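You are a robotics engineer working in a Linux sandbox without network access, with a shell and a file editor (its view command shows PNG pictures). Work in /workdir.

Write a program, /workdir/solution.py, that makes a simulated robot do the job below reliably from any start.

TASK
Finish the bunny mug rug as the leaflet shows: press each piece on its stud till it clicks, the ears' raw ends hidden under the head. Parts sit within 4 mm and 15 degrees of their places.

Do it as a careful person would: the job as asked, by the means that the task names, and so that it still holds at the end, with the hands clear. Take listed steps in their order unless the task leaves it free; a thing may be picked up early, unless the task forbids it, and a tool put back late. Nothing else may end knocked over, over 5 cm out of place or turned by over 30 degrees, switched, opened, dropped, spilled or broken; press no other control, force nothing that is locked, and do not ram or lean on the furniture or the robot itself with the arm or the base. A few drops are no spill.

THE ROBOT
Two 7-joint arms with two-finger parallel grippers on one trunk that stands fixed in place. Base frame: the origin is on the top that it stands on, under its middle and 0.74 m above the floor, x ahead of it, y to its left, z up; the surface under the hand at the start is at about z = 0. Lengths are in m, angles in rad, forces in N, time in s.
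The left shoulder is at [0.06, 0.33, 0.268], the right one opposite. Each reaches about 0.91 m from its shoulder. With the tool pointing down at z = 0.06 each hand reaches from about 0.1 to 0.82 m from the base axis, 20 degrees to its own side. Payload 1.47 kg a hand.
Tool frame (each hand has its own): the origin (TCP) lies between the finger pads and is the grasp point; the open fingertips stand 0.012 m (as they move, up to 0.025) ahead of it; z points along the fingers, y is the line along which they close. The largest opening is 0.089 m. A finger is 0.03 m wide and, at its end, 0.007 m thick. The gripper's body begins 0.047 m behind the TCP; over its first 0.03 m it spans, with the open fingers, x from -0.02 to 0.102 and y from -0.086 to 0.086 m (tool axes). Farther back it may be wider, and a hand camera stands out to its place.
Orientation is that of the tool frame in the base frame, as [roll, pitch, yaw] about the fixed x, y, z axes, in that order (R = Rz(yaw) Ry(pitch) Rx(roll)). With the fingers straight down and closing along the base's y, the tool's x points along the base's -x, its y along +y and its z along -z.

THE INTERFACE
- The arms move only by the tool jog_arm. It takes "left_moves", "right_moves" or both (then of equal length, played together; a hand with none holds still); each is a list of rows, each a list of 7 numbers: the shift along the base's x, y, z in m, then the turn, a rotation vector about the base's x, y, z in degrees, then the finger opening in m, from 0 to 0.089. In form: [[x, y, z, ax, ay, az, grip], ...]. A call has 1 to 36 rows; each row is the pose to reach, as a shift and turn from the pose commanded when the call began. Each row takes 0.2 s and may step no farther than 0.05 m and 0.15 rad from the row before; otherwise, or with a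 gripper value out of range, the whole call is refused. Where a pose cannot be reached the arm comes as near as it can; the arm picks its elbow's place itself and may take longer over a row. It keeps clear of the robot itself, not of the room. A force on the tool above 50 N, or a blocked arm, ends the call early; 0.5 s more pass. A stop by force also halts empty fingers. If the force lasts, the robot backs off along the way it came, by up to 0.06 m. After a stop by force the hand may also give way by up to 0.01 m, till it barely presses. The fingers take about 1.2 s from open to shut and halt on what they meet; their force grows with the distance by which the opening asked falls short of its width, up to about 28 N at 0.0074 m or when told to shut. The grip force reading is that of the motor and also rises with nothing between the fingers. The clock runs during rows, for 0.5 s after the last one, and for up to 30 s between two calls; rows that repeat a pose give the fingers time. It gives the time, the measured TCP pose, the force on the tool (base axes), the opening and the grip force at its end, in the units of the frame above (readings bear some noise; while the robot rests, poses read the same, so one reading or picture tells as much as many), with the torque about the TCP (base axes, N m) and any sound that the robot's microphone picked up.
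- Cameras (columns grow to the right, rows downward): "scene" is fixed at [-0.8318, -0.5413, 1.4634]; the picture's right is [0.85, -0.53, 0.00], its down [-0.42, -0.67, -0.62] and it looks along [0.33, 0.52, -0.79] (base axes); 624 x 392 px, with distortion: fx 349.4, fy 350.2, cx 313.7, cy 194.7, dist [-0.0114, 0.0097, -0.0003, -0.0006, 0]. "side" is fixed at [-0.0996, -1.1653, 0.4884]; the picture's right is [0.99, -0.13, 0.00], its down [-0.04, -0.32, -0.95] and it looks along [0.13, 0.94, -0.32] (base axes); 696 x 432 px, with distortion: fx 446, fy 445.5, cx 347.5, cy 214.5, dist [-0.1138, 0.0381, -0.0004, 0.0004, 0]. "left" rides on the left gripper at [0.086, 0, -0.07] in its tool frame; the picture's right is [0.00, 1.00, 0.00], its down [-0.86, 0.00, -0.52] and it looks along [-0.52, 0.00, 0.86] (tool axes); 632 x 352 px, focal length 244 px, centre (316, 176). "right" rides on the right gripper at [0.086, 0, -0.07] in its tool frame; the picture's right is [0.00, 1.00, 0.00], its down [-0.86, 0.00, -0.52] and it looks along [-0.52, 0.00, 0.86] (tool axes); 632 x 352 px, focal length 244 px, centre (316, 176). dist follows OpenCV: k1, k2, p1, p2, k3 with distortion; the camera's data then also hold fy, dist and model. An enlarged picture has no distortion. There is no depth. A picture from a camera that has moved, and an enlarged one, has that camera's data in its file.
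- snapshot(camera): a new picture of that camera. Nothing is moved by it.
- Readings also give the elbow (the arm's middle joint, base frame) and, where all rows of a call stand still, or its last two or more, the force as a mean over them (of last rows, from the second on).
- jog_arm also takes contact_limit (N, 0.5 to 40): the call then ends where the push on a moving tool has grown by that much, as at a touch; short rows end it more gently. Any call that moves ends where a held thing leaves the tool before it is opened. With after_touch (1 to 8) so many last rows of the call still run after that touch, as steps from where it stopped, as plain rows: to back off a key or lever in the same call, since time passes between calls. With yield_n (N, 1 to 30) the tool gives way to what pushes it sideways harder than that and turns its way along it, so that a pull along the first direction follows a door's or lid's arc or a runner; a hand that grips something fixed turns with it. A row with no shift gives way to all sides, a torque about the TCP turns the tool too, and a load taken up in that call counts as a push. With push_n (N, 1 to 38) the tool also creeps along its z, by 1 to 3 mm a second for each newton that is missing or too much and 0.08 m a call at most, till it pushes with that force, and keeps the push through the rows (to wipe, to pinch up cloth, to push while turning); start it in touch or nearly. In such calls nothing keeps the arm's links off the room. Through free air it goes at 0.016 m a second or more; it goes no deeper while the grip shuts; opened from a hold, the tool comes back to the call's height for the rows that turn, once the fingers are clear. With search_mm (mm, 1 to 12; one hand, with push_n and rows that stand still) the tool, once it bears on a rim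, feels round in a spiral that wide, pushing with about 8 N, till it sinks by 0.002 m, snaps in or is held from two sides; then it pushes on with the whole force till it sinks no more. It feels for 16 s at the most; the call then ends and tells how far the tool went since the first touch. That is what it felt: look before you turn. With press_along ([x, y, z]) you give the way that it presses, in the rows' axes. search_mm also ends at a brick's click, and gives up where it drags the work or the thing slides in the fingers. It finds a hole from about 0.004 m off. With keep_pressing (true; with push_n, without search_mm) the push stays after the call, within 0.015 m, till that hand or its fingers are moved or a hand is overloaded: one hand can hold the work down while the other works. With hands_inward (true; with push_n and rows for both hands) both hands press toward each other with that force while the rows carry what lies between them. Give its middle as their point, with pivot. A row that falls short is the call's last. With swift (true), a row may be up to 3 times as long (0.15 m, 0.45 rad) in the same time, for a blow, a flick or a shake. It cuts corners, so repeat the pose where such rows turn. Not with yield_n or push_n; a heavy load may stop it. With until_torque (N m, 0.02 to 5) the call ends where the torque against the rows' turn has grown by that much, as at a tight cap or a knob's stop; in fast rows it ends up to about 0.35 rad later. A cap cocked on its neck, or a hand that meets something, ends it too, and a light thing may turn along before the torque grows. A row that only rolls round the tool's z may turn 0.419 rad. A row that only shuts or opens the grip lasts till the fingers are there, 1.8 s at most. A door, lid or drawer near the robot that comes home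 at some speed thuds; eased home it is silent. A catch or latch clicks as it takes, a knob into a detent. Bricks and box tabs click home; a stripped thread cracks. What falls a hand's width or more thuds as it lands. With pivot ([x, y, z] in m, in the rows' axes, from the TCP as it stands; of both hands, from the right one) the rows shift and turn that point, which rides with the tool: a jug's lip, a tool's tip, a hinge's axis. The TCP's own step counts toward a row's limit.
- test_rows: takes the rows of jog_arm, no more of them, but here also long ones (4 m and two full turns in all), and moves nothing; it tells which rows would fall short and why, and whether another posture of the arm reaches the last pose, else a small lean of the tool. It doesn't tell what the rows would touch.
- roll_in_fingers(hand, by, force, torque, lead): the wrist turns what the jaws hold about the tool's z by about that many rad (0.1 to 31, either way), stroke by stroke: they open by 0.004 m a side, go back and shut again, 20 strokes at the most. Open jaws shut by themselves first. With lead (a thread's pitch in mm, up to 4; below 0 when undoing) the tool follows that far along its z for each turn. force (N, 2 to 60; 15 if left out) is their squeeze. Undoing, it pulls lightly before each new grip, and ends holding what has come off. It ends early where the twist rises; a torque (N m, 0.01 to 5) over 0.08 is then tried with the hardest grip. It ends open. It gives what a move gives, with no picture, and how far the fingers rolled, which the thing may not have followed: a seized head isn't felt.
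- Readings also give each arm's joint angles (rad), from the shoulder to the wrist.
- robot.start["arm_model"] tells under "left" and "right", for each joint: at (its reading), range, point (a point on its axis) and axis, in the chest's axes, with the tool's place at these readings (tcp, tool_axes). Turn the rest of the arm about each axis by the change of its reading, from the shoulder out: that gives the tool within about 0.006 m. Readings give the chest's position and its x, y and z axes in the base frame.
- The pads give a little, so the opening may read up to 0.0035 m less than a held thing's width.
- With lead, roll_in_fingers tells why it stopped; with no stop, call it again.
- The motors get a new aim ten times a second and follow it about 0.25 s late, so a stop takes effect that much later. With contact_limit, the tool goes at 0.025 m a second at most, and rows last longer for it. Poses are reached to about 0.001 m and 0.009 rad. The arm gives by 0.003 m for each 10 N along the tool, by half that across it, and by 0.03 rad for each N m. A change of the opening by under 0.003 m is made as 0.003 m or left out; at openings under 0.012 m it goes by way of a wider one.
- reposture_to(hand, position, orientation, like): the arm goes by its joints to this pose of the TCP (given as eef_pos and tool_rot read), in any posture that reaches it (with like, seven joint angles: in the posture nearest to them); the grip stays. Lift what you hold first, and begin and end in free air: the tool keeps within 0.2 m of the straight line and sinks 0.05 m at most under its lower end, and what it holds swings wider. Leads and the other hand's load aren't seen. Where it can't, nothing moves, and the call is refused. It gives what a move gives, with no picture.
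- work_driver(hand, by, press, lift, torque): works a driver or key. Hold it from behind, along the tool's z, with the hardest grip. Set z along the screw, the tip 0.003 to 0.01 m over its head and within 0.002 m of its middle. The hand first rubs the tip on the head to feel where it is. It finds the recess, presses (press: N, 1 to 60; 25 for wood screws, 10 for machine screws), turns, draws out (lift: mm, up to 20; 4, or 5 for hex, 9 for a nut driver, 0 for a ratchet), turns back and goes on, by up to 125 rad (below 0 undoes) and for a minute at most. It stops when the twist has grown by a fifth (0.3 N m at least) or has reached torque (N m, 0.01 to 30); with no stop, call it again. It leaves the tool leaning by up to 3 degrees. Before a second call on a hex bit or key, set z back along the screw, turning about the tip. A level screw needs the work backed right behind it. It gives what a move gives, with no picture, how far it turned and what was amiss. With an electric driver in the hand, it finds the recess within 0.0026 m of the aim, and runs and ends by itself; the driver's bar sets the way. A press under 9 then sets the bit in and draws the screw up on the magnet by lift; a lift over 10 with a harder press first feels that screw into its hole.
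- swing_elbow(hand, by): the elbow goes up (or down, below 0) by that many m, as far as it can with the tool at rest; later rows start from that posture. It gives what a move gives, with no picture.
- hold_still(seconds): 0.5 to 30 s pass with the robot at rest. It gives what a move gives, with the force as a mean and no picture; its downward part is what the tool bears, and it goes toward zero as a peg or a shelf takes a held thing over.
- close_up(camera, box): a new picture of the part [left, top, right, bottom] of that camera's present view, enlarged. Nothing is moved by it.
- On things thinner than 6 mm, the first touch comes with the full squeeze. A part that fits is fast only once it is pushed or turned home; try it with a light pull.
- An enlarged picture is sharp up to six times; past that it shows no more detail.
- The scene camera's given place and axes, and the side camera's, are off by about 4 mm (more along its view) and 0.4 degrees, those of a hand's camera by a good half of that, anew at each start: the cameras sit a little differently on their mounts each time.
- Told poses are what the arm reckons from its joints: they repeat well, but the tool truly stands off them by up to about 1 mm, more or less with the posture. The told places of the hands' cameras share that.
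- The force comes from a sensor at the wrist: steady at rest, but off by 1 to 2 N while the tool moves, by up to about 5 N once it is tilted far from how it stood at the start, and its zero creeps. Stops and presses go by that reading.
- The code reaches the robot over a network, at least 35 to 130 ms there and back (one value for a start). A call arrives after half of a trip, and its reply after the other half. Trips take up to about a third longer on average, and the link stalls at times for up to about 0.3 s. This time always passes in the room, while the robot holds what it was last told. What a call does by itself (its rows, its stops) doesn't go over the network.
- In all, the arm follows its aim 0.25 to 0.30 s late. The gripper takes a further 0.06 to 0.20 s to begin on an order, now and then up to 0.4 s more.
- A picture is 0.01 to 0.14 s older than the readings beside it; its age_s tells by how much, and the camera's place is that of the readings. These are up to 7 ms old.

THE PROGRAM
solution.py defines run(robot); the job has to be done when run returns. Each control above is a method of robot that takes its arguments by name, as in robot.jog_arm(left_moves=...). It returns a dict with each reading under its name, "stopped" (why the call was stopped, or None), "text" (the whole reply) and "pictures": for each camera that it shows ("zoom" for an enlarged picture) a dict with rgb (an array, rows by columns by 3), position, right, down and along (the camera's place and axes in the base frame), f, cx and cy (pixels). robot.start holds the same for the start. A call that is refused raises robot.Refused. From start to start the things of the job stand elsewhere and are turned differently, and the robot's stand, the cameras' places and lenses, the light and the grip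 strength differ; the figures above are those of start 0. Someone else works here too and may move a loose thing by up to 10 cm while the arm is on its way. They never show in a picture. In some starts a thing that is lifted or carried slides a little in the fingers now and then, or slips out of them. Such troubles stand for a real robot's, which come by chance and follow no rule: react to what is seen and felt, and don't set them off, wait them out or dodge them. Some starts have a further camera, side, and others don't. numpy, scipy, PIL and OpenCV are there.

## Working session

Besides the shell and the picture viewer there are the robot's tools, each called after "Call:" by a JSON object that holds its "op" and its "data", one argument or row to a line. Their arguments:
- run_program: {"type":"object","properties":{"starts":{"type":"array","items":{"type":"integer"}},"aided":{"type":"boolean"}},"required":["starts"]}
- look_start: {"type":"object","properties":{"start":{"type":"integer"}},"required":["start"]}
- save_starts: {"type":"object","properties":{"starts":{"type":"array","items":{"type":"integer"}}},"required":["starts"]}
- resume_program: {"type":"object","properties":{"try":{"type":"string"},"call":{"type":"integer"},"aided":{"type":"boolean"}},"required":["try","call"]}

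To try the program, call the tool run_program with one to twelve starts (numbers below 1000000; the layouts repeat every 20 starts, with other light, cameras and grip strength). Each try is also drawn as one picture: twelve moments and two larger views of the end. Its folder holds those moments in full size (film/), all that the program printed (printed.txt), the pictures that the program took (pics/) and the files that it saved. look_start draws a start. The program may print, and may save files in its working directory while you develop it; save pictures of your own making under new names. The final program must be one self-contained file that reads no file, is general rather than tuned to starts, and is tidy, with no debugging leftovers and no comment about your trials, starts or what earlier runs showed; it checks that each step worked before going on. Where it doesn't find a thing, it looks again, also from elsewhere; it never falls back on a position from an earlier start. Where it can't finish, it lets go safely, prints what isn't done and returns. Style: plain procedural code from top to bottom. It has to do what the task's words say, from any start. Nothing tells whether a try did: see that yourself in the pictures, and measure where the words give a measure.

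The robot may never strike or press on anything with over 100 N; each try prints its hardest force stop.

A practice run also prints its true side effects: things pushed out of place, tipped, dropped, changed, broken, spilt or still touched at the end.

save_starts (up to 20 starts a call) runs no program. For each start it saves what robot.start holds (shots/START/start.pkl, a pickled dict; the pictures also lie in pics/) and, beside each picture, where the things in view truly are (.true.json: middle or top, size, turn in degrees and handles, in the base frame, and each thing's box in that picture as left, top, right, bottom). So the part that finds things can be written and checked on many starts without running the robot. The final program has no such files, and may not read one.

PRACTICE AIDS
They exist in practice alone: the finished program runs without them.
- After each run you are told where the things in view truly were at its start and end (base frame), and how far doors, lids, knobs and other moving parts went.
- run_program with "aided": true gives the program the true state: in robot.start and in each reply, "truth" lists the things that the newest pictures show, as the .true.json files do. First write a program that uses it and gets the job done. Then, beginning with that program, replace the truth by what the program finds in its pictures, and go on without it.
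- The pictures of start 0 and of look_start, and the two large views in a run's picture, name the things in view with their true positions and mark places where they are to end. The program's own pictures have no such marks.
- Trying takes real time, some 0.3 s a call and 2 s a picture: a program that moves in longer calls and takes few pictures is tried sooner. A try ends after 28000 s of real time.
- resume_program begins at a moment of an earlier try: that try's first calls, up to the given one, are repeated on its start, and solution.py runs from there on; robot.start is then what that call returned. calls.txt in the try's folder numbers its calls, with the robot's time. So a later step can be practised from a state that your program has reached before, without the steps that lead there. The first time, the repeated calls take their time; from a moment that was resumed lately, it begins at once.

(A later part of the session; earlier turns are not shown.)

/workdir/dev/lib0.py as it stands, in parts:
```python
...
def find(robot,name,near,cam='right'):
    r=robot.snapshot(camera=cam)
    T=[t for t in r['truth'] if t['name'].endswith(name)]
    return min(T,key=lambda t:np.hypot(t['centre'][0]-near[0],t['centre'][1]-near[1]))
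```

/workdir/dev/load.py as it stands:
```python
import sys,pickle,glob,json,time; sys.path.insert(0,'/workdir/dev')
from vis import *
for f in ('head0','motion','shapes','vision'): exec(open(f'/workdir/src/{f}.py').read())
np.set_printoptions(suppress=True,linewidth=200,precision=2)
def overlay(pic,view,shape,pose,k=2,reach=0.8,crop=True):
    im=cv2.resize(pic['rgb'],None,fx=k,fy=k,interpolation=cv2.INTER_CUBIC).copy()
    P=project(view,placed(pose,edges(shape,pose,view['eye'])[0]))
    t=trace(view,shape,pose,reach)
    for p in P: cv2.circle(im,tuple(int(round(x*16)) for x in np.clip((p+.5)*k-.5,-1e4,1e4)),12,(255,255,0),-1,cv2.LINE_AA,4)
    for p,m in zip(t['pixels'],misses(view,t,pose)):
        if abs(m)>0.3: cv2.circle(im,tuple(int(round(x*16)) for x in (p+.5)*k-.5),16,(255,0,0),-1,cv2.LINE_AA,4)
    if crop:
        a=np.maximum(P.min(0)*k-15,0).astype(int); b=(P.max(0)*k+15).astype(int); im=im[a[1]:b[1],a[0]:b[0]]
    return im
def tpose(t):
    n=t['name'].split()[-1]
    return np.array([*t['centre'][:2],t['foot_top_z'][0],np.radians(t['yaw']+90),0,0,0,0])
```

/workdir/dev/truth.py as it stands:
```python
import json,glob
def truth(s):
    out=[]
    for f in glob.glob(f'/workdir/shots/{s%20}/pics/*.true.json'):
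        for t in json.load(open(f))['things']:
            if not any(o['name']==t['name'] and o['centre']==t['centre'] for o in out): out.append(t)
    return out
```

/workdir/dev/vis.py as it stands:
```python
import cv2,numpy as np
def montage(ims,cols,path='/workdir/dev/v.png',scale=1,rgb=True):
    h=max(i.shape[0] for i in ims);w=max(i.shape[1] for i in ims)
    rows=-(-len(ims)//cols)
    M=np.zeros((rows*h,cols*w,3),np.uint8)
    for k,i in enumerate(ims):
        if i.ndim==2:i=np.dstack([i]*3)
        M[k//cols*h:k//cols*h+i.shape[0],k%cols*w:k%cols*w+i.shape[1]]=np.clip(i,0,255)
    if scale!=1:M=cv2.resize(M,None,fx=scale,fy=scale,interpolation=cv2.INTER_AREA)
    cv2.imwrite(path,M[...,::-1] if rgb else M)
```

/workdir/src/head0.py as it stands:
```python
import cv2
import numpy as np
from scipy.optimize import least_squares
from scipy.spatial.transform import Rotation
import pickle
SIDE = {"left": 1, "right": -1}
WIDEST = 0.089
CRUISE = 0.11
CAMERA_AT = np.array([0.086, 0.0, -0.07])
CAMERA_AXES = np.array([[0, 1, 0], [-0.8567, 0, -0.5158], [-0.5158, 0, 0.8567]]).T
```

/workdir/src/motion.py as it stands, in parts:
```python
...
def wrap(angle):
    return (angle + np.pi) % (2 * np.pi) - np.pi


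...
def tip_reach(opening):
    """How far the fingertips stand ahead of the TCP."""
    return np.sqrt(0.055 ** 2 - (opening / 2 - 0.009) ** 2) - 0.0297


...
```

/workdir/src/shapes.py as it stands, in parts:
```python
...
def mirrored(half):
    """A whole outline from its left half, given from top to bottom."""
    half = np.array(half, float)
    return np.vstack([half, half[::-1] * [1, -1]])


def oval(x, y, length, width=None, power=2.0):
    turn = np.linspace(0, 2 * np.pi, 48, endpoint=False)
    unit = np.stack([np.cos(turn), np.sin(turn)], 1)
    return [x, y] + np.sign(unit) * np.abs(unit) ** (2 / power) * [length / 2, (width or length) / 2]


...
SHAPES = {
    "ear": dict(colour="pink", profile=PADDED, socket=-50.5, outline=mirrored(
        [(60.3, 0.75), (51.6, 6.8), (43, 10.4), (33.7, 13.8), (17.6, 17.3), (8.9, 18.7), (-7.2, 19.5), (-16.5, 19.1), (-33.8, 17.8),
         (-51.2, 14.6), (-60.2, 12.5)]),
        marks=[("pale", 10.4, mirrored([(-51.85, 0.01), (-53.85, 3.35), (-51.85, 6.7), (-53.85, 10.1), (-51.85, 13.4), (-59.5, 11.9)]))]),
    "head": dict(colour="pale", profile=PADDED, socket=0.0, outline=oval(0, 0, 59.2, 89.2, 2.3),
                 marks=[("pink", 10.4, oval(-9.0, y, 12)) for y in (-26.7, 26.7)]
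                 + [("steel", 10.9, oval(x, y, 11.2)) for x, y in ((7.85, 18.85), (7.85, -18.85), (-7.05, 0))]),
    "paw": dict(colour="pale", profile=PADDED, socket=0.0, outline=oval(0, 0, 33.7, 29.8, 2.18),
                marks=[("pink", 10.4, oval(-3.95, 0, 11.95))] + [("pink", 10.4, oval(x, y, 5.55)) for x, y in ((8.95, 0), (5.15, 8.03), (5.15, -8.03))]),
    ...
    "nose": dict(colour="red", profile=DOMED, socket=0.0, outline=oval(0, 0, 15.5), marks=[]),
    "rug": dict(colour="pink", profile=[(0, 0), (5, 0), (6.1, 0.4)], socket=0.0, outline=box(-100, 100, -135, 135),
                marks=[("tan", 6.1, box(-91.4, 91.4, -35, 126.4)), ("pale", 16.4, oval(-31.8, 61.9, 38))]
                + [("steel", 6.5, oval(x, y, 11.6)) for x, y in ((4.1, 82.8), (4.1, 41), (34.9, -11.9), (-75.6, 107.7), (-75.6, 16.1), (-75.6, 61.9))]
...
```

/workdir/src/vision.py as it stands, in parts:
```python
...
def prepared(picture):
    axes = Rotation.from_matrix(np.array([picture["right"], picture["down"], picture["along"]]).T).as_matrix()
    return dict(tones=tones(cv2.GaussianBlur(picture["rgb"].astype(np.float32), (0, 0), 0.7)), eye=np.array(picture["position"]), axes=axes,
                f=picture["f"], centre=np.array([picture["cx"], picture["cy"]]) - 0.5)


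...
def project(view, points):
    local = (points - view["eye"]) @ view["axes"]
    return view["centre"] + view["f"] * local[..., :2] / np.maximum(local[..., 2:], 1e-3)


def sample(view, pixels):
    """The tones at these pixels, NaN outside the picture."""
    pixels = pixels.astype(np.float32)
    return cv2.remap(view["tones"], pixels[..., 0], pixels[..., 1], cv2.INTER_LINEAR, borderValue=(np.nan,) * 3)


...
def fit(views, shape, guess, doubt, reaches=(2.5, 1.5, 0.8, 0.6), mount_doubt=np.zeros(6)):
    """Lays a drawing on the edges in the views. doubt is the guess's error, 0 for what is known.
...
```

View /workdir/dev/v.png

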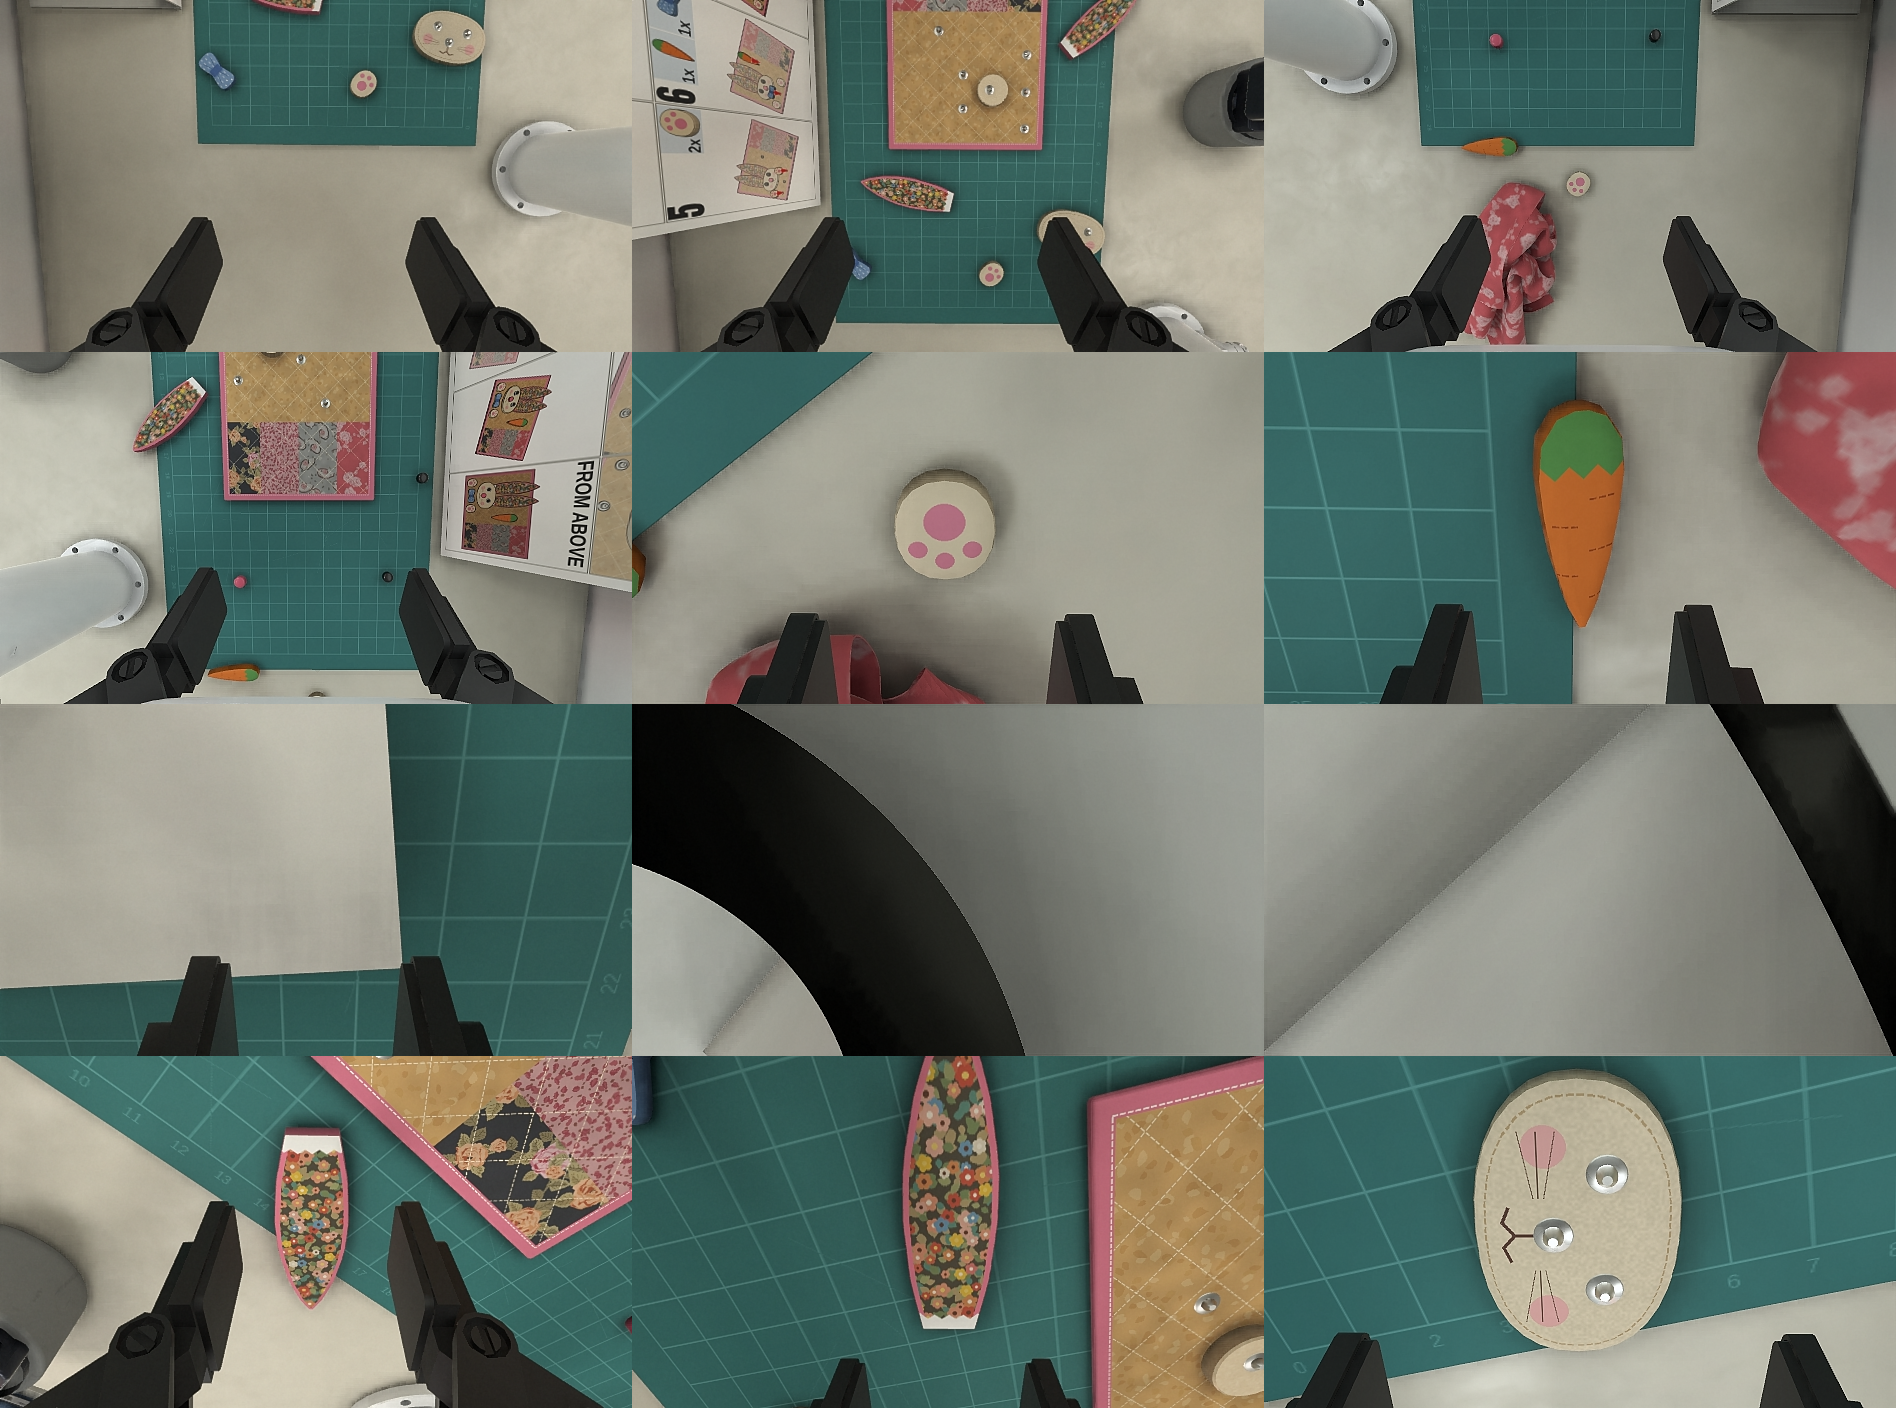

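```bash
cd /workdir; cat dev/near.txt | head -40; ls runs/012_start7/pics | head -12; cat runs/011_start5/pics/005_left.json; python3 - <<'E'
import pickle,numpy as np
D=pickle.load(open('/workdir/runs/012_start7/data.pkl','rb'))
print(D[0].keys(), D[0]['pic'].keys())
D=pickle.load(open('/workdir/runs/017_start0/data.pkl','rb'))
print([(i,d['tag'],round(d['w']*1000)) for i,d in enumerate(D)])
E
```

```text
[(0.121, 1, 'eye', 0.149, -0.248, 44.0), (0.138, 11, 'nose', 0.198, -0.332, 90.0), (0.149, 10, 'nose', 0.205, -0.297, 72.0), (0.152, 5, 'carrot', 0.205, -0.283, 34.0), (0.154, 13, 'paw', 0.17, -0.222, 60.0), (0.155, 0, 'ear', 0.215, -0.325, 135.0), (0.155, 8, 'bow', 0.19, 0.246, 54.0), (0.163, 13, 'carrot', 0.163, -0.456, 146.0), (0.165, 5, 'head', 0.206, 0.254, 50.0), (0.17, 17, 'paw', 0.225, -0.29, 135.0), (0.176, 9, 'eye', 0.236, -0.332, 85.0), (0.179, 11, 'eye', 0.218, -0.245, 91.0), (0.18, 12, 'ear', 0.205, 0.223, 11.0), (0.18, 14, 'carrot', 0.239, -0.348, 1.0), (0.182, 2, 'eye', 0.237, -0.372, 0.0), (0.184, 16, 'carrot', 0.244, -0.325, 143.0), (0.186, 3, 'paw', 0.209, 0.218, 7.0), (0.187, 19, 'head', 0.228, 0.247, 113.0), (0.189, 14, 'eye', 0.245, -0.291, 126.0), (0.192, 15, 'paw', 0.25, 0.355, 73.0), (0.193, 1, 'ear', 0.247, -0.285, 77.0), (0.193, 6, 'paw', 0.239, -0.258, 120.0), (0.194, 5, 'eye', 0.254, -0.336, 136.0), (0.194, 14, 'bow', 0.25, 0.29, 49.0), (0.195, 7, 'nose', 0.255, -0.327, 10.0), (0.195, 15, 'head', 0.214, 0.211, 170.0), (0.195, 17, 'head', 0.234, 0.243, 36.0), (0.196, 11, 'paw', 0.256, -0.329, 36.0), (0.197, 8, 'carrot', 0.255, -0.355, 116.0), (0.202, 6, 'bow', 0.262, 0.328, 97.0), (0.202, 8, 'paw', 0.202, -0.186, 43.0), (0.205, 9, 'nose', 0.265, -0.327, 1.0), (0.209, 19, 'paw', 0.261, -0.273, 68.0), (0.211, 0, 'paw', 0.244, -0.227, 136.0), (0.212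, 3, 'carrot', 0.272, -0.317, 85.0), (0.212, 7, 'head', 0.194, 0.166, 166.0), (0.212, 13, 'head', 0.209, 0.179, 107.0), (0.212, 18, 'paw', 0.248, -0.233, 108.0), (0.213, 4, 'ear', 0.245, -0.435, 100.0), (0.216, 0, 'head', 0.205, 0.17, 79.0), (0.222, 9, 'paw', 0.209, -0.166, 119.0), (0.223, 7, 'carrot', 0.241, -0.461, 1.0), (0.224, 3, 'paw', 0.266, -0.418, 43.0)]000_left.json
000_left.png
000_right.json
000_right.png
000_scene.json
000_scene.png
000_side.json
000_side.png
005_left.json
005_left.png
008_left.json
008_left.png
{"position": [0.3615, 0.4108, 0.3305], "right": [-1.0, -0.0008, -0.0022], "down": [-0.001, 0.9952, 0.098], "along": [0.0021, 0.098, -0.9952], "f": 244.2, "cx": 316.0, "cy": 176.0, "age_s": 0.026}dict_keys(['tag', 'hand', 'pic', 'truth', 'tool', 'w', 'q']) dict_keys(['position', 'right', 'down', 'along', 'f', 'cx', 'cy', 'age_s', 'rgb'])
[(0, 'cal', 89), (1, 'cal', 89), (2, 'cal', 89), (3, 'cal', 89), (4, 'pre ear', 52), (5, 'at ear', 52), (6, 'held ear', 35), (7, 'rug', 34), (8, 'held ear', 34), (9, 'rug', 34), (10, 'held ear', 34), (11, 'held ear', 34), (12, 'set ear', 39), (13, 'done ear', 0), (14, 'pre ear', 48), (15, 'at ear', 48), (16, 'held ear', 30), (17, 'rug', 30), (18, 'held ear', 30), (19, 'rug', 30), (20, 'held ear', 30), (21, 'held ear', 30), (22, 'set ear', 36), (23, 'done ear', 0), (24, 'pre head', 76), (25, 'at head', 76), (26, 'held head', 41), (27, 'rug', 41), (28, 'held head', 41), (29, 'rug', 41), (30, 'held head', 41), (31, 'held head', 41), (32, 'set head', 64), (33, 'pre nose', 32), (34, 'at nose', 32), (35, 'held nose', 16), (36, 'onhead', 16), (37, 'held nose', 16), (38, 'onhead', 16), (39, 'held nose', 16), (40, 'held nose', 16), (41, 'set nose', 20)]
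```

```bash
cd /workdir; cat > dev/t4.py <<'E'
exec(open('/workdir/dev/load.py').read())
D=pickle.load(open('runs/017_start0/data.pkl','rb'))
D7=pickle.load(open('runs/012_start7/data.pkl','rb'))
ims=[]
def hull(opening,side):
    tip=tip_reach(opening)
    return np.array([(x,side*(opening/2+y),tip-z) for x,y,z in [(sx*hx,y,z) for sx in(-1,1) for hx,y,z in ((0.015,0,0),(0.015,0.007,0),(0.015,0.012,0.012),(0.015,0.014,0.04),(0.015,0,0.055),(0.015,0.035,0.075))]])
for d in [D7[0],D[7],D[13],D[36],D[35],D[25]]:
    v=prepared(d['pic']); here,A=d['tool']; im=np.ascontiguousarray(d['pic']['rgb']).copy()
    im=np.clip(im.astype(float)*1.5,0,255).astype(np.uint8)
    for s in(-1,1):
        P=project(v,here+hull(d['w'],s)@A.T)
        cv2.polylines(im,[cv2.convexHull(P.astype(np.int32))],True,(255,255,0),1)
    ims.append(im)
montage(ims,3)
E
python3 dev/t4.py
```

```text
(no output)
```

View /workdir/dev/v.png

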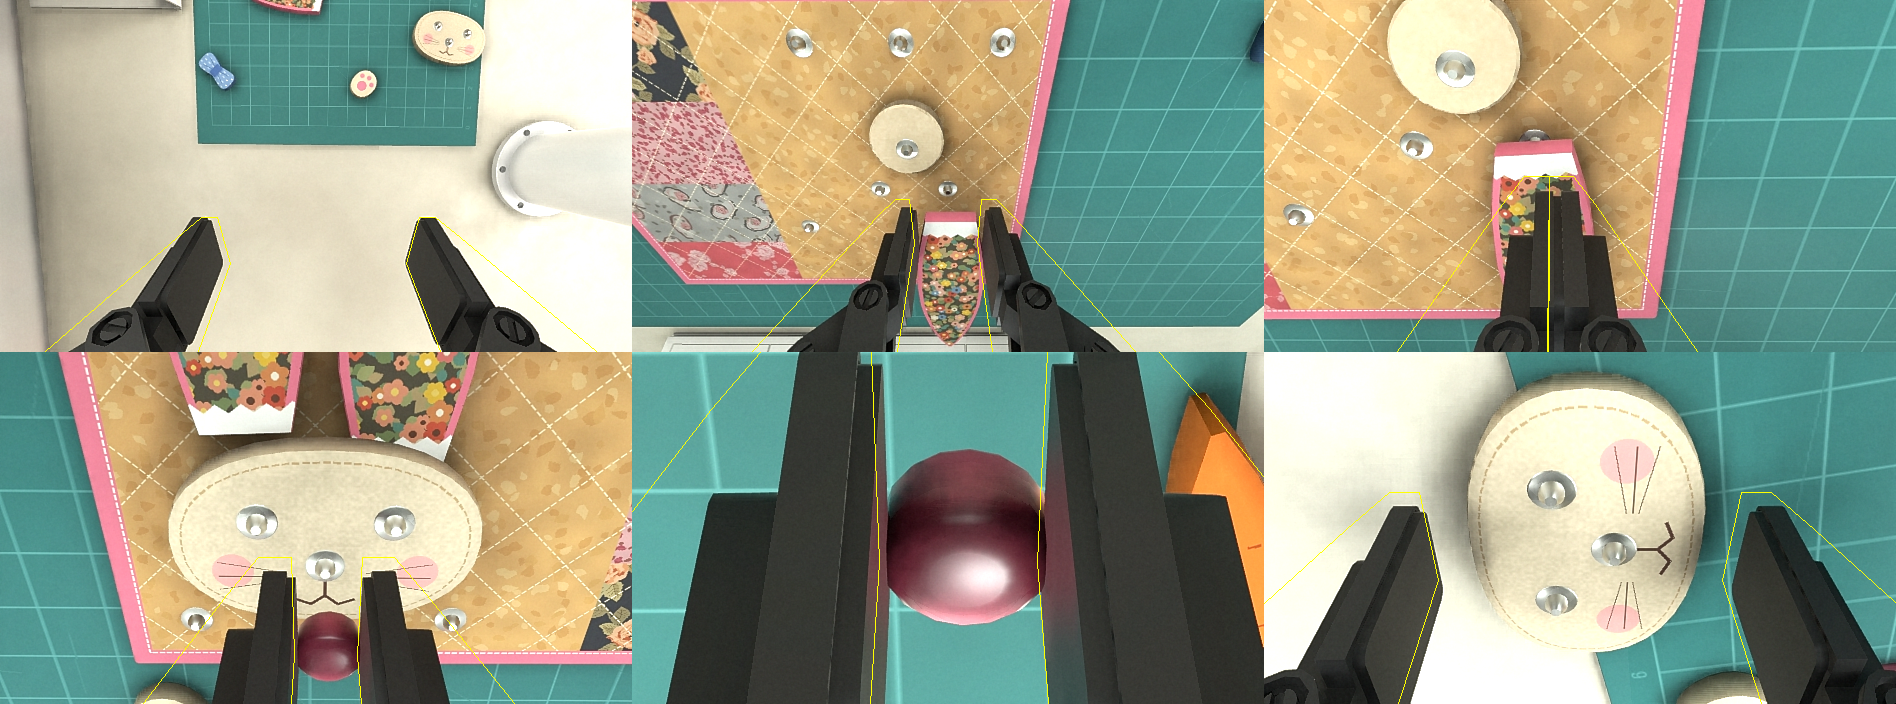

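```bash
cd /workdir; cat > src/find.py <<'E'


# ---------------------------------------------------------------- finding things

def plan_view(views, corner, size):
    """The tones of the table top as seen from above, each cell from the view that stands most nearly over it."""
    cells = np.stack(np.meshgrid(*(np.arange(count) for count in np.ceil(np.asarray(size) / CELL)), indexing="ij"), -1)
    ground = np.dstack([corner + CELL * cells, np.full(cells.shape[:2], 0.013)])
    plan, nearest = np.full(ground.shape, np.nan, np.float32), np.full(ground.shape[:2], np.inf)
    for view in views:
        mat = view["tones"][(view["tones"][..., 0] < -0.35) & (np.abs(view["tones"][..., 1]) < 0.25)]
        cast = np.median(mat, axis=0) - COLOURS["mat"][:3] if len(mat) > 5000 else 0.0
        seen = sample(dict(tones=np.where(view["fingers"][..., None], np.nan, view["tones"] - cast).astype(np.float32)), project(view, ground))
        distance = np.linalg.norm(ground - view["eye"], axis=-1)
        better = np.isfinite(seen[..., 0]) & (distance < nearest)
        plan[better], nearest[better] = seen[better], distance[better]
    return plan


def likeness(plan, colour):
    """How well each cell has that colour, from 0 to 1."""
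    *usual, hue_spread, light_spread = COLOURS[colour]
    return np.nan_to_num(np.exp(-0.5 * (((plan - usual) / [hue_spread, hue_spread, light_spread]) ** 2).sum(-1))).astype(np.float32)


def stencils(shape):
    """A drawing as a mask of cells for each of its colours; under None, the ground round it."""
    half = int((np.linalg.norm(shape["outline"], axis=1).max() + 8) / (1000 * CELL))

    def filled(outline):
        corners = np.round(16 * (4 * (outline[:, ::-1] / (1000 * CELL) + half) + 1.5)).astype(np.int32)
        return cv2.fillPoly(np.zeros((8 * half + 4,) * 2, np.uint8), [corners], 1, shift=4)

    inside = filled(shape["outline"])
    depth = (cv2.distanceTransform(inside, cv2.DIST_L2, 5) - cv2.distanceTransform(1 - inside, cv2.DIST_L2, 5)) * 250 * CELL
    parts = {None: (depth < -3) & (depth > -7), shape["colour"]: (depth > 0) & (depth < shape.get("border", np.inf))}
    if "fill" in shape:
        parts[shape["fill"]] = depth > shape["border"]
    for colour, _, outline in shape["marks"]:
        mark = filled(outline) > 0
        parts = {other: part & ~mark for other, part in parts.items()}
        parts[colour] = parts.get(colour, False) | mark
    return {colour: cv2.resize(part.astype(np.float32), (2 * half + 1,) * 2, interpolation=cv2.INTER_AREA) for colour, part in parts.items()}


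def candidates(plan, corner, kind, count):
    """The poses at which a drawing's colours match the plan view best, each with its score."""
    shape = SHAPES[kind]
    parts = stencils(shape)
    maps = {colour: likeness(plan, colour) for colour in parts if colour}
    maps[None] = np.isfinite(plan[..., 0]) * (1 - likeness(plan, shape["halo"]))
    half = len(parts[None]) // 2
    best, best_yaw = np.zeros(plan.shape[:2]), np.zeros(plan.shape[:2])
    for yaw in np.linspace(0, 360, 2 * half if shape["marks"] else 1, endpoint=False):
        score = np.ones(plan.shape[:2], np.float32)
        for colour, part in parts.items():
            turned = cv2.warpAffine(part, cv2.getRotationMatrix2D((half, half), yaw, 1), part.shape)
            score *= np.maximum(cv2.filter2D(maps[colour], -1, turned / turned.sum(), borderType=cv2.BORDER_CONSTANT), 0)
        best_yaw[score > best], best = yaw, np.maximum(best, score)
    found = []
    for _ in range(count):
        cell = np.unravel_index(np.argmax(best), best.shape)
        found.append((best[cell] ** (1 / len(parts)), np.array([*(corner + CELL * np.array(cell)), MAT_TOP, np.radians(best_yaw[cell]), 0, 0, 0, 0])))
        cv2.circle(best, (int(cell[1]), int(cell[0])), half, 0, -1)
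    return found
E
python3 - <<'E'
import re
s=open('/workdir/src/shapes.py').read()
s=s.replace('"ear": dict(colour="pink", profile','"ear": dict(colour="pink", halo="floral", border=3, fill="floral", profile')
s=s.replace('marks=[("pale", 10.4, mirrored([(-51.85','marks=[("white", 10.4, mirrored([(-51.85')
s=s.replace('"head": dict(colour="pale",','"head": dict(colour="cream", halo="pink",').replace('[("pink", 10.4, oval(-9.0','[("blush", 10.4, oval(-9.0')
s=s.replace('"paw": dict(colour="pale",','"paw": dict(colour="cream", halo="pink",')
for k in ('orange','blue','black','red'): s=s.replace(f'dict(colour="{k}",',f'dict(colour="{k}", halo="{k}",')
s=s.replace('"rug": dict(colour="pink",','"rug": dict(colour="pink", halo="pink", border=8,').replace('("pale", 16.4','("cream", 16.4')
s+='''# A colour is its three tones, then how far its hues and its brightness may stray.
COLOURS = dict(mat=(-0.54, -0.03, 1.34, 0.15, 0.2), pink=(0.42, 0.09, 1.47, 0.16, 0.12), blush=(0.26, -0.04, 1.53, 0.07, 0.12),
               cream=(0.07, -0.15, 1.56, 0.07, 0.1), white=(0.01, -0.02, 1.58, 0.1, 0.1), steel=(0.02, -0.04, 1.52, 0.09, 0.15),
               tan=(0.21, -0.39, 1.47, 0.1, 0.12), floral=(0.18, -0.35, 1.37, 0.25, 0.12), orange=(0.62, -0.75, 1.41, 0.2, 0.15),
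               green=(-0.42, -0.58, 1.37, 0.2, 0.15), blue=(-0.19, 0.19, 1.48, 0.12, 0.12), navy=(-0.31, 0.38, 1.38, 0.15, 0.12),
               red=(0.7, 0.18, 1.42, 0.2, 0.15), black=(0.0, -0.02, 1.08, 0.2, 0.1))
'''
open('/workdir/src/shapes.py','w').write(s)
s=open('/workdir/src/head0.py').read()
s=s.replace('CRUISE = 0.11\n','CRUISE = 0.11\nCELL = 0.0015\nMAT_TOP = 0.003\n')
open('/workdir/src/head0.py','w').write(s)
s=open('/workdir/dev/load.py').read()
s=s.replace("'vision')","'vision','find')")
s+='''
def withmask(pic,here,A,w):
    v=prepared(pic); m=np.zeros(pic['rgb'].shape[:2],np.uint8)
    for s in (-1,1):
        c=np.array([(x,s*(w/2+y),tip_reach(w)+0.002-z) for x in(-0.017,0.017) for y,z in ((-0.002,0),(0.009,0),(-0.002,0.055),(0.04,0.075))])
        cv2.fillConvexPoly(m,cv2.convexHull(project(v,here+c@A.T).astype(np.int32)),1)
    v['fingers']=m>0; return v
def toolof(pic):
    ax=np.array([pic['right'],pic['down'],pic['along']]).T; A=ax@CAMERA_AXES.T
    return np.array(pic['position'])-A@CAMERA_AT,A
'''
open('/workdir/dev/load.py','w').write(s)
E
cat > dev/t5.py <<'E'
exec(open('/workdir/dev/load.py').read())
from truth import truth
from PIL import Image
def loadpic(f):
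    p=json.load(open(f[:-4]+'.json')); p['rgb']=np.array(Image.open(f).convert('RGB')); return p
for s in (1,7):
    V=[withmask(d['pic'],*d['tool'],d['w']) for d in pickle.load(open(f'runs/012_start{s}/data.pkl','rb')) if d['tag']=='survey']
    corner=np.array([0.08,-0.72]);t=time.time()
    plan=plan_view(V,corner,(0.56,1.34)); print('plan',time.time()-t)
    T=truth(s)
    for kind in SHAPES:
        t=time.time()
        C=candidates(plan,corner,kind,4); out=[]
        for sc,p in C:
            tt=[tpose(x) for x in T if x['name'].endswith(kind)]
            d=min(tt,key=lambda q:np.hypot(*(q-p)[:2])) if tt else p+1
            e=np.hypot(*(d-p)[:2])*1000
            out.append(f"{sc:.2f}"+(f"[{e:.0f}mm {np.degrees(wrap(p[3]-d[3])):.0f}d]" if e<15 else f"({p[0]:.2f},{p[1]:.2f})"))
        print(s,kind,f'{time.time()-t:.1f}s',*out)
E
python3 dev/t5.py
```

```text
plan 0.1321706771850586
1 ear 4.7s 0.73[1mm -0d] 0.72[5mm 1d] 0.52(0.34,-0.14) 0.47(0.45,-0.06)
1 head 3.3s 0.84[1mm -1d] 0.66(0.16,0.18) 0.58(0.40,-0.62) 0.53(0.18,-0.13)
1 paw 0.9s 0.74[1mm -5d] 0.69[5mm -4d] 0.54(0.19,0.17) 0.53(0.24,0.15)
1 carrot 2.2s 0.80[4mm 3d] 0.18(0.36,-0.40) 0.14(0.31,-0.33) 0.11(0.32,-0.40)
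1 bow 1.5s 0.85[1mm -177d] 0.23(0.26,0.05) 0.14(0.22,-0.00) 0.11(0.21,0.03)
1 eye 0.0s 0.62(0.62,-0.21) 0.52(0.26,-0.12) 0.51[12mm 136d] 0.44(0.32,-0.15)
1 nose 0.0s 0.86[3mm 150d] 0.76(0.32,-0.47) 0.72(0.37,-0.55) 0.72(0.29,-0.51)
1 rug 12.4s 0.76[2mm 0d] 0.25(0.21,-0.02) 0.25(0.54,0.06) 0.22(0.22,-0.44)
plan 0.12717723846435547
7 ear 4.5s 0.73[3mm 1d] 0.68[5mm 1d] 0.53(0.57,-0.23) 0.53(0.61,-0.12)
7 head 3.2s 0.85[2mm 1d] 0.61(0.14,0.17) 0.59(0.34,-0.66) 0.56(0.60,0.00)
7 paw 0.9s 0.76[1mm 2d] 0.74[2mm -1d] 0.54(0.22,0.17) 0.53(0.18,0.18)
7 carrot 2.1s 0.79[4mm -1d] 0.20(0.59,-0.24) 0.18(0.28,-0.44) 0.16(0.28,-0.48)
7 bow 1.5s 0.90[3mm 178d] 0.25(0.46,0.23) 0.13(0.50,0.18) 0.11(0.58,-0.09)
7 eye 0.0s 0.62[5mm 22d] 0.58(0.56,-0.26) 0.57[5mm 142d] 0.56(0.27,-0.20)
7 nose 0.0s 0.87[4mm 170d] 0.75(0.26,-0.52) 0.70(0.41,-0.13) 0.70(0.31,-0.60)
7 rug 12.1s 0.77[1mm 0d] 0.25(0.53,-0.11) 0.24(0.16,-0.07) 0.22(0.46,0.05)
```

```bash
cd /workdir; python3 - <<'E'
import re
s=open('/workdir/src/shapes.py').read()
s=re.sub(r' halo="\w+",','',s)
s=s.replace('COLOURS = dict(mat=(-0.54, -0.03, 1.34, 0.15, 0.2),','COLOURS = dict(mat=(-0.54, -0.03, 1.34, 0.2, 0.2), table=(0.03, -0.07, 1.53, 0.1, 0.15),')
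open('/workdir/src/shapes.py','w').write(s)
s=open('/workdir/src/find.py').read()
s=s.replace('maps[None] = np.isfinite(plan[..., 0]) * (1 - likeness(plan, shape["halo"]))','maps[None] = np.max([likeness(plan, colour) for colour in ("mat", "table", "tan")], axis=0)')
open('/workdir/src/find.py','w').write(s)
E
cat > dev/t6.py <<'E'
exec(open('/workdir/dev/load.py').read())
from truth import truth
from PIL import Image
def loadpic(f):
    p=json.load(open(f[:-4]+'.json')); p['rgb']=np.array(Image.open(f).convert('RGB')); return p
sets=[]
for s in (1,7): sets.append((s,[withmask(d['pic'],*d['tool'],d['w']) for d in pickle.load(open(f'runs/012_start{s}/data.pkl','rb')) if d['tag']=='survey']))
for s in (1,5,7,12):
    P=[loadpic(f) for f in sorted(glob.glob(f'runs/011_start{s}/pics/0*_*t.png')) if '000_' not in f]
    sets.append((s,[withmask(p,*toolof(p),0.089) for p in P]))
for s,V in sets:
    corner=np.array([0.08,-0.72])
    plan=plan_view(V,corner,(0.52,1.34))
    T=truth(s)
    for kind in sys.argv[1:]:
        C=candidates(plan,corner,kind,4); out=[]
        for sc,p in C:
            tt=[tpose(x) for x in T if x['name'].endswith(kind)]
            d=min(tt,key=lambda q:np.hypot(*(q-p)[:2])) if tt else p+1
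            e=np.hypot(*(d-p)[:2])*1000
            out.append(f"{sc:.2f}"+(f"[{e:.0f}mm]" if e<15 else f"({p[0]:.2f},{p[1]:.2f})"))
            if kind=='eye' and e<15:
                i,j=np.round((p[:2]-corner)/CELL).astype(int); out.append(str(np.median(plan[i-2:i+3,j-2:j+3].reshape(-1,3),0)))
        print(s,kind,*out)
E
python3 dev/t6.py eye nose paw head ear
```

```text
1 eye 0.52(0.26,-0.12) 0.49[12mm] [ 0.04 -0.04  1.21] 0.22(0.43,0.31) 0.21(0.33,-0.08)
1 nose 0.83[3mm] 0.50(0.36,-0.48) 0.48(0.32,-0.47) 0.48(0.48,0.10)
1 paw 0.73[1mm] 0.66[5mm] 0.50(0.19,0.17) 0.48(0.24,0.16)
1 head 0.80[1mm] 0.63(0.16,0.18) 0.54(0.40,-0.62) 0.51(0.18,-0.13)
1 ear 0.68[1mm] 0.67[5mm] 0.46(0.45,-0.06) 0.44(0.34,-0.15)
7 eye 0.58[5mm] [ 0.01 -0.02  1.25] 0.56[5mm] [-0.   -0.02  1.25] 0.31(0.55,-0.26) 0.25(0.27,-0.20)
7 nose 0.84[4mm] 0.49(0.27,-0.52) 0.48(0.43,-0.21) 0.46(0.43,0.05)
7 paw 0.75[1mm] 0.72[2mm] 0.49(0.17,0.18) 0.47(0.22,0.17)
7 head 0.78[3mm] 0.59(0.14,0.17) 0.55(0.38,-0.51) 0.54(0.34,-0.66)
7 ear 0.71[3mm] 0.61[5mm] 0.51(0.57,-0.23) 0.45(0.40,-0.11)
1 eye 0.54(0.26,-0.12) 0.50[12mm] [ 0.03 -0.04  1.21] 0.22(0.43,0.31) 0.21(0.44,0.32)
1 nose 0.84[3mm] 0.50(0.36,-0.48) 0.48(0.32,-0.47) 0.48(0.48,-0.16)
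1 paw 0.73[1mm] 0.66[5mm] 0.49(0.19,0.17) 0.48(0.24,0.15)
1 head 0.79[1mm] 0.63(0.16,0.18) 0.53(0.40,-0.61) 0.51(0.18,-0.13)
1 ear 0.69[1mm] 0.68[5mm] 0.46(0.45,-0.03) 0.44(0.34,-0.15)
5 eye 0.57[3mm] [-0.  -0.   1.2] 0.57[2mm] [ 0.   -0.03  1.19] 0.20(0.32,-0.03) 0.20(0.22,-0.30)
5 nose 0.83[4mm] 0.51(0.36,-0.43) 0.48(0.32,-0.42) 0.47(0.48,-0.11)
5 paw 0.72[1mm] 0.65[2mm] 0.49(0.19,0.23) 0.48(0.23,0.26)
5 head 0.81[2mm] 0.62(0.17,0.22) 0.54(0.40,-0.57) 0.48(0.44,0.45)
5 ear 0.74[1mm] 0.73[1mm] 0.48(0.45,-0.01) 0.44(0.34,-0.10)
7 eye 0.58[5mm] [-0.   -0.02  1.24] 0.56[7mm] [-0.   -0.01  1.26] 0.31(0.55,-0.26) 0.25(0.27,-0.20)
7 nose 0.82[4mm] 0.49(0.27,-0.52) 0.48(0.43,-0.21) 0.46(0.43,0.05)
7 paw 0.76[1mm] 0.72[2mm] 0.48(0.17,0.18) 0.46(0.22,0.17)
7 head 0.77[2mm] 0.59(0.14,0.17) 0.55(0.38,-0.51) 0.54(0.34,-0.66)
7 ear 0.71[3mm] 0.61[5mm] 0.51(0.57,-0.23) 0.45(0.40,-0.11)
12 eye 0.66[2mm] [ 0.02 -0.03  1.11] 0.56[3mm] [-0.02 -0.03  1.19] 0.23(0.49,-0.40) 0.22(0.32,-0.20)
12 nose 0.81[2mm] 0.45(0.32,-0.51) 0.45(0.48,0.05) 0.44(0.30,0.05)
12 paw 0.67[3mm] 0.65[1mm] 0.48(0.16,0.04) 0.44(0.21,0.05)
12 head 0.81[3mm] 0.64(0.13,0.03) 0.50(0.25,-0.49) 0.47(0.40,-0.66)
12 ear 0.72[2mm] 0.68[3mm] 0.47(0.45,-0.08) 0.44(0.34,-0.19)
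```

```bash
cd /workdir; sed -i 's/black=(0.0, -0.02, 1.08, 0.2, 0.1)/black=(0.01, -0.02, 1.16, 0.15, 0.12)/' src/shapes.py; cat > dev/t7.py <<'E'
exec(open('/workdir/dev/sets.py').read())
for n,pic,v,t in items:
    here,A=toolof(pic); w=withmask(pic,here,A,0.089); v['fingers']=w['fingers']&False
    g=tpose(t); half=np.ptp(SHAPES[n]['outline'],axis=0).max()/2000+0.04
    t0=time.time()
    plan=plan_view([v],g[:2]-half,(2*half,2*half))
    C=candidates(plan,g[:2]-half,n,2); sc,p=C[0]
    rnd=not SHAPES[n]['marks']
    q,m,_=fit([v],SHAPES[n],p*[1,1,0,1,1,1,1,1]+[0,0,g[2],0,0,0,0,0],np.array([.003,.003,.0003,0 if rnd else .08,.01,.01,0,0]),(3,2,1.2,0.8,0.6))
    print(n,f'{sc:.2f} {C[1][0]:.2f}',(p-g)[:2]*1000,round(np.degrees(wrap(p[3]-g[3]))),'fit',(q-g)[:3]*1000,m,f'{time.time()-t0:.1f}s')
E
python3 dev/t7.py
```

```text
bow 0.78 0.08 [-0.7  0.8] -179 fit [ 0.03  0.43 -0.03] [1. 1.] 0.1s
bow 0.86 0.14 [ 0.8 -2.2] 3 fit [-0.16 -0.95 -0.03] [1.   0.98] 0.1s
carrot 0.87 0.18 [0.4 0.4] 1 fit [ 0.39  0.44 -0.05] [0.81 0.8 ] 0.2s
carrot 0.86 0.21 [-1.1 -1.1] 3 fit [-1.3  -0.1   0.28] [0.81 0.59] 0.2s
ear 0.66 0.22 [0.25 0.25] 1 fit [-0.58  0.74  0.14] [0.91 0.32] 0.6s
ear 0.60 0.25 [ 0.25 -1.25] 1 fit [ 0.22 -1.73  0.34] [1.   0.71] 0.5s
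ear 0.62 0.22 [ 0.25 -1.25] 0 fit [ 0.47 -1.75  0.23] [1.   0.68] 0.5s
eye 0.83 0.04 [-0.25  1.25] -178 fit [ 0.13  0.71 -0.02] [1.] 0.0s
eye 0.82 0.55 [ 1.25 -3.25] 142 fit [ 0.68 -1.85  0.01] [0.96] 0.0s
head 0.65 0.29 [-0.6 -0.6] 1 fit [ 0.35  0.15 -0.14] [1. 1. 1. 1. 1. 1.] 0.3s
head 0.67 0.38 [-0.6  0.9] 1 fit [-0.11  1.72 -0.22] [0.82 1.   0.41 0.96 1.   1.  ] 0.3s
head 0.83 0.52 [-0.6 -0.6] -1 fit [ 0.15 -0.64 -0.11] [0.71 1.   1.   1.   1.   1.  ] 0.3s
nose 0.88 0.11 [0.25 0.25] 70 fit [ 0.28  0.71 -0.  ] [1.] 0.0s
nose 0.90 0.14 [0.25 1.75] 150 fit [-1.4  -0.41  0.03] [0.98] 0.0s
paw 0.77 0.13 [0.15 0.15] -4 fit [ 0.29  0.3  -0.  ] [1. 1. 1. 1. 1.] 0.1s
paw 0.79 0.22 [ 0.15 -1.35] -4 fit [ 0.12 -2.18 -0.02] [1. 1. 1. 1. 1.] 0.1s
paw 0.82 0.10 [-1.35  0.15] -5 fit [-1.15  0.27  0.08] [1. 1. 1. 1. 1.] 0.1s
```

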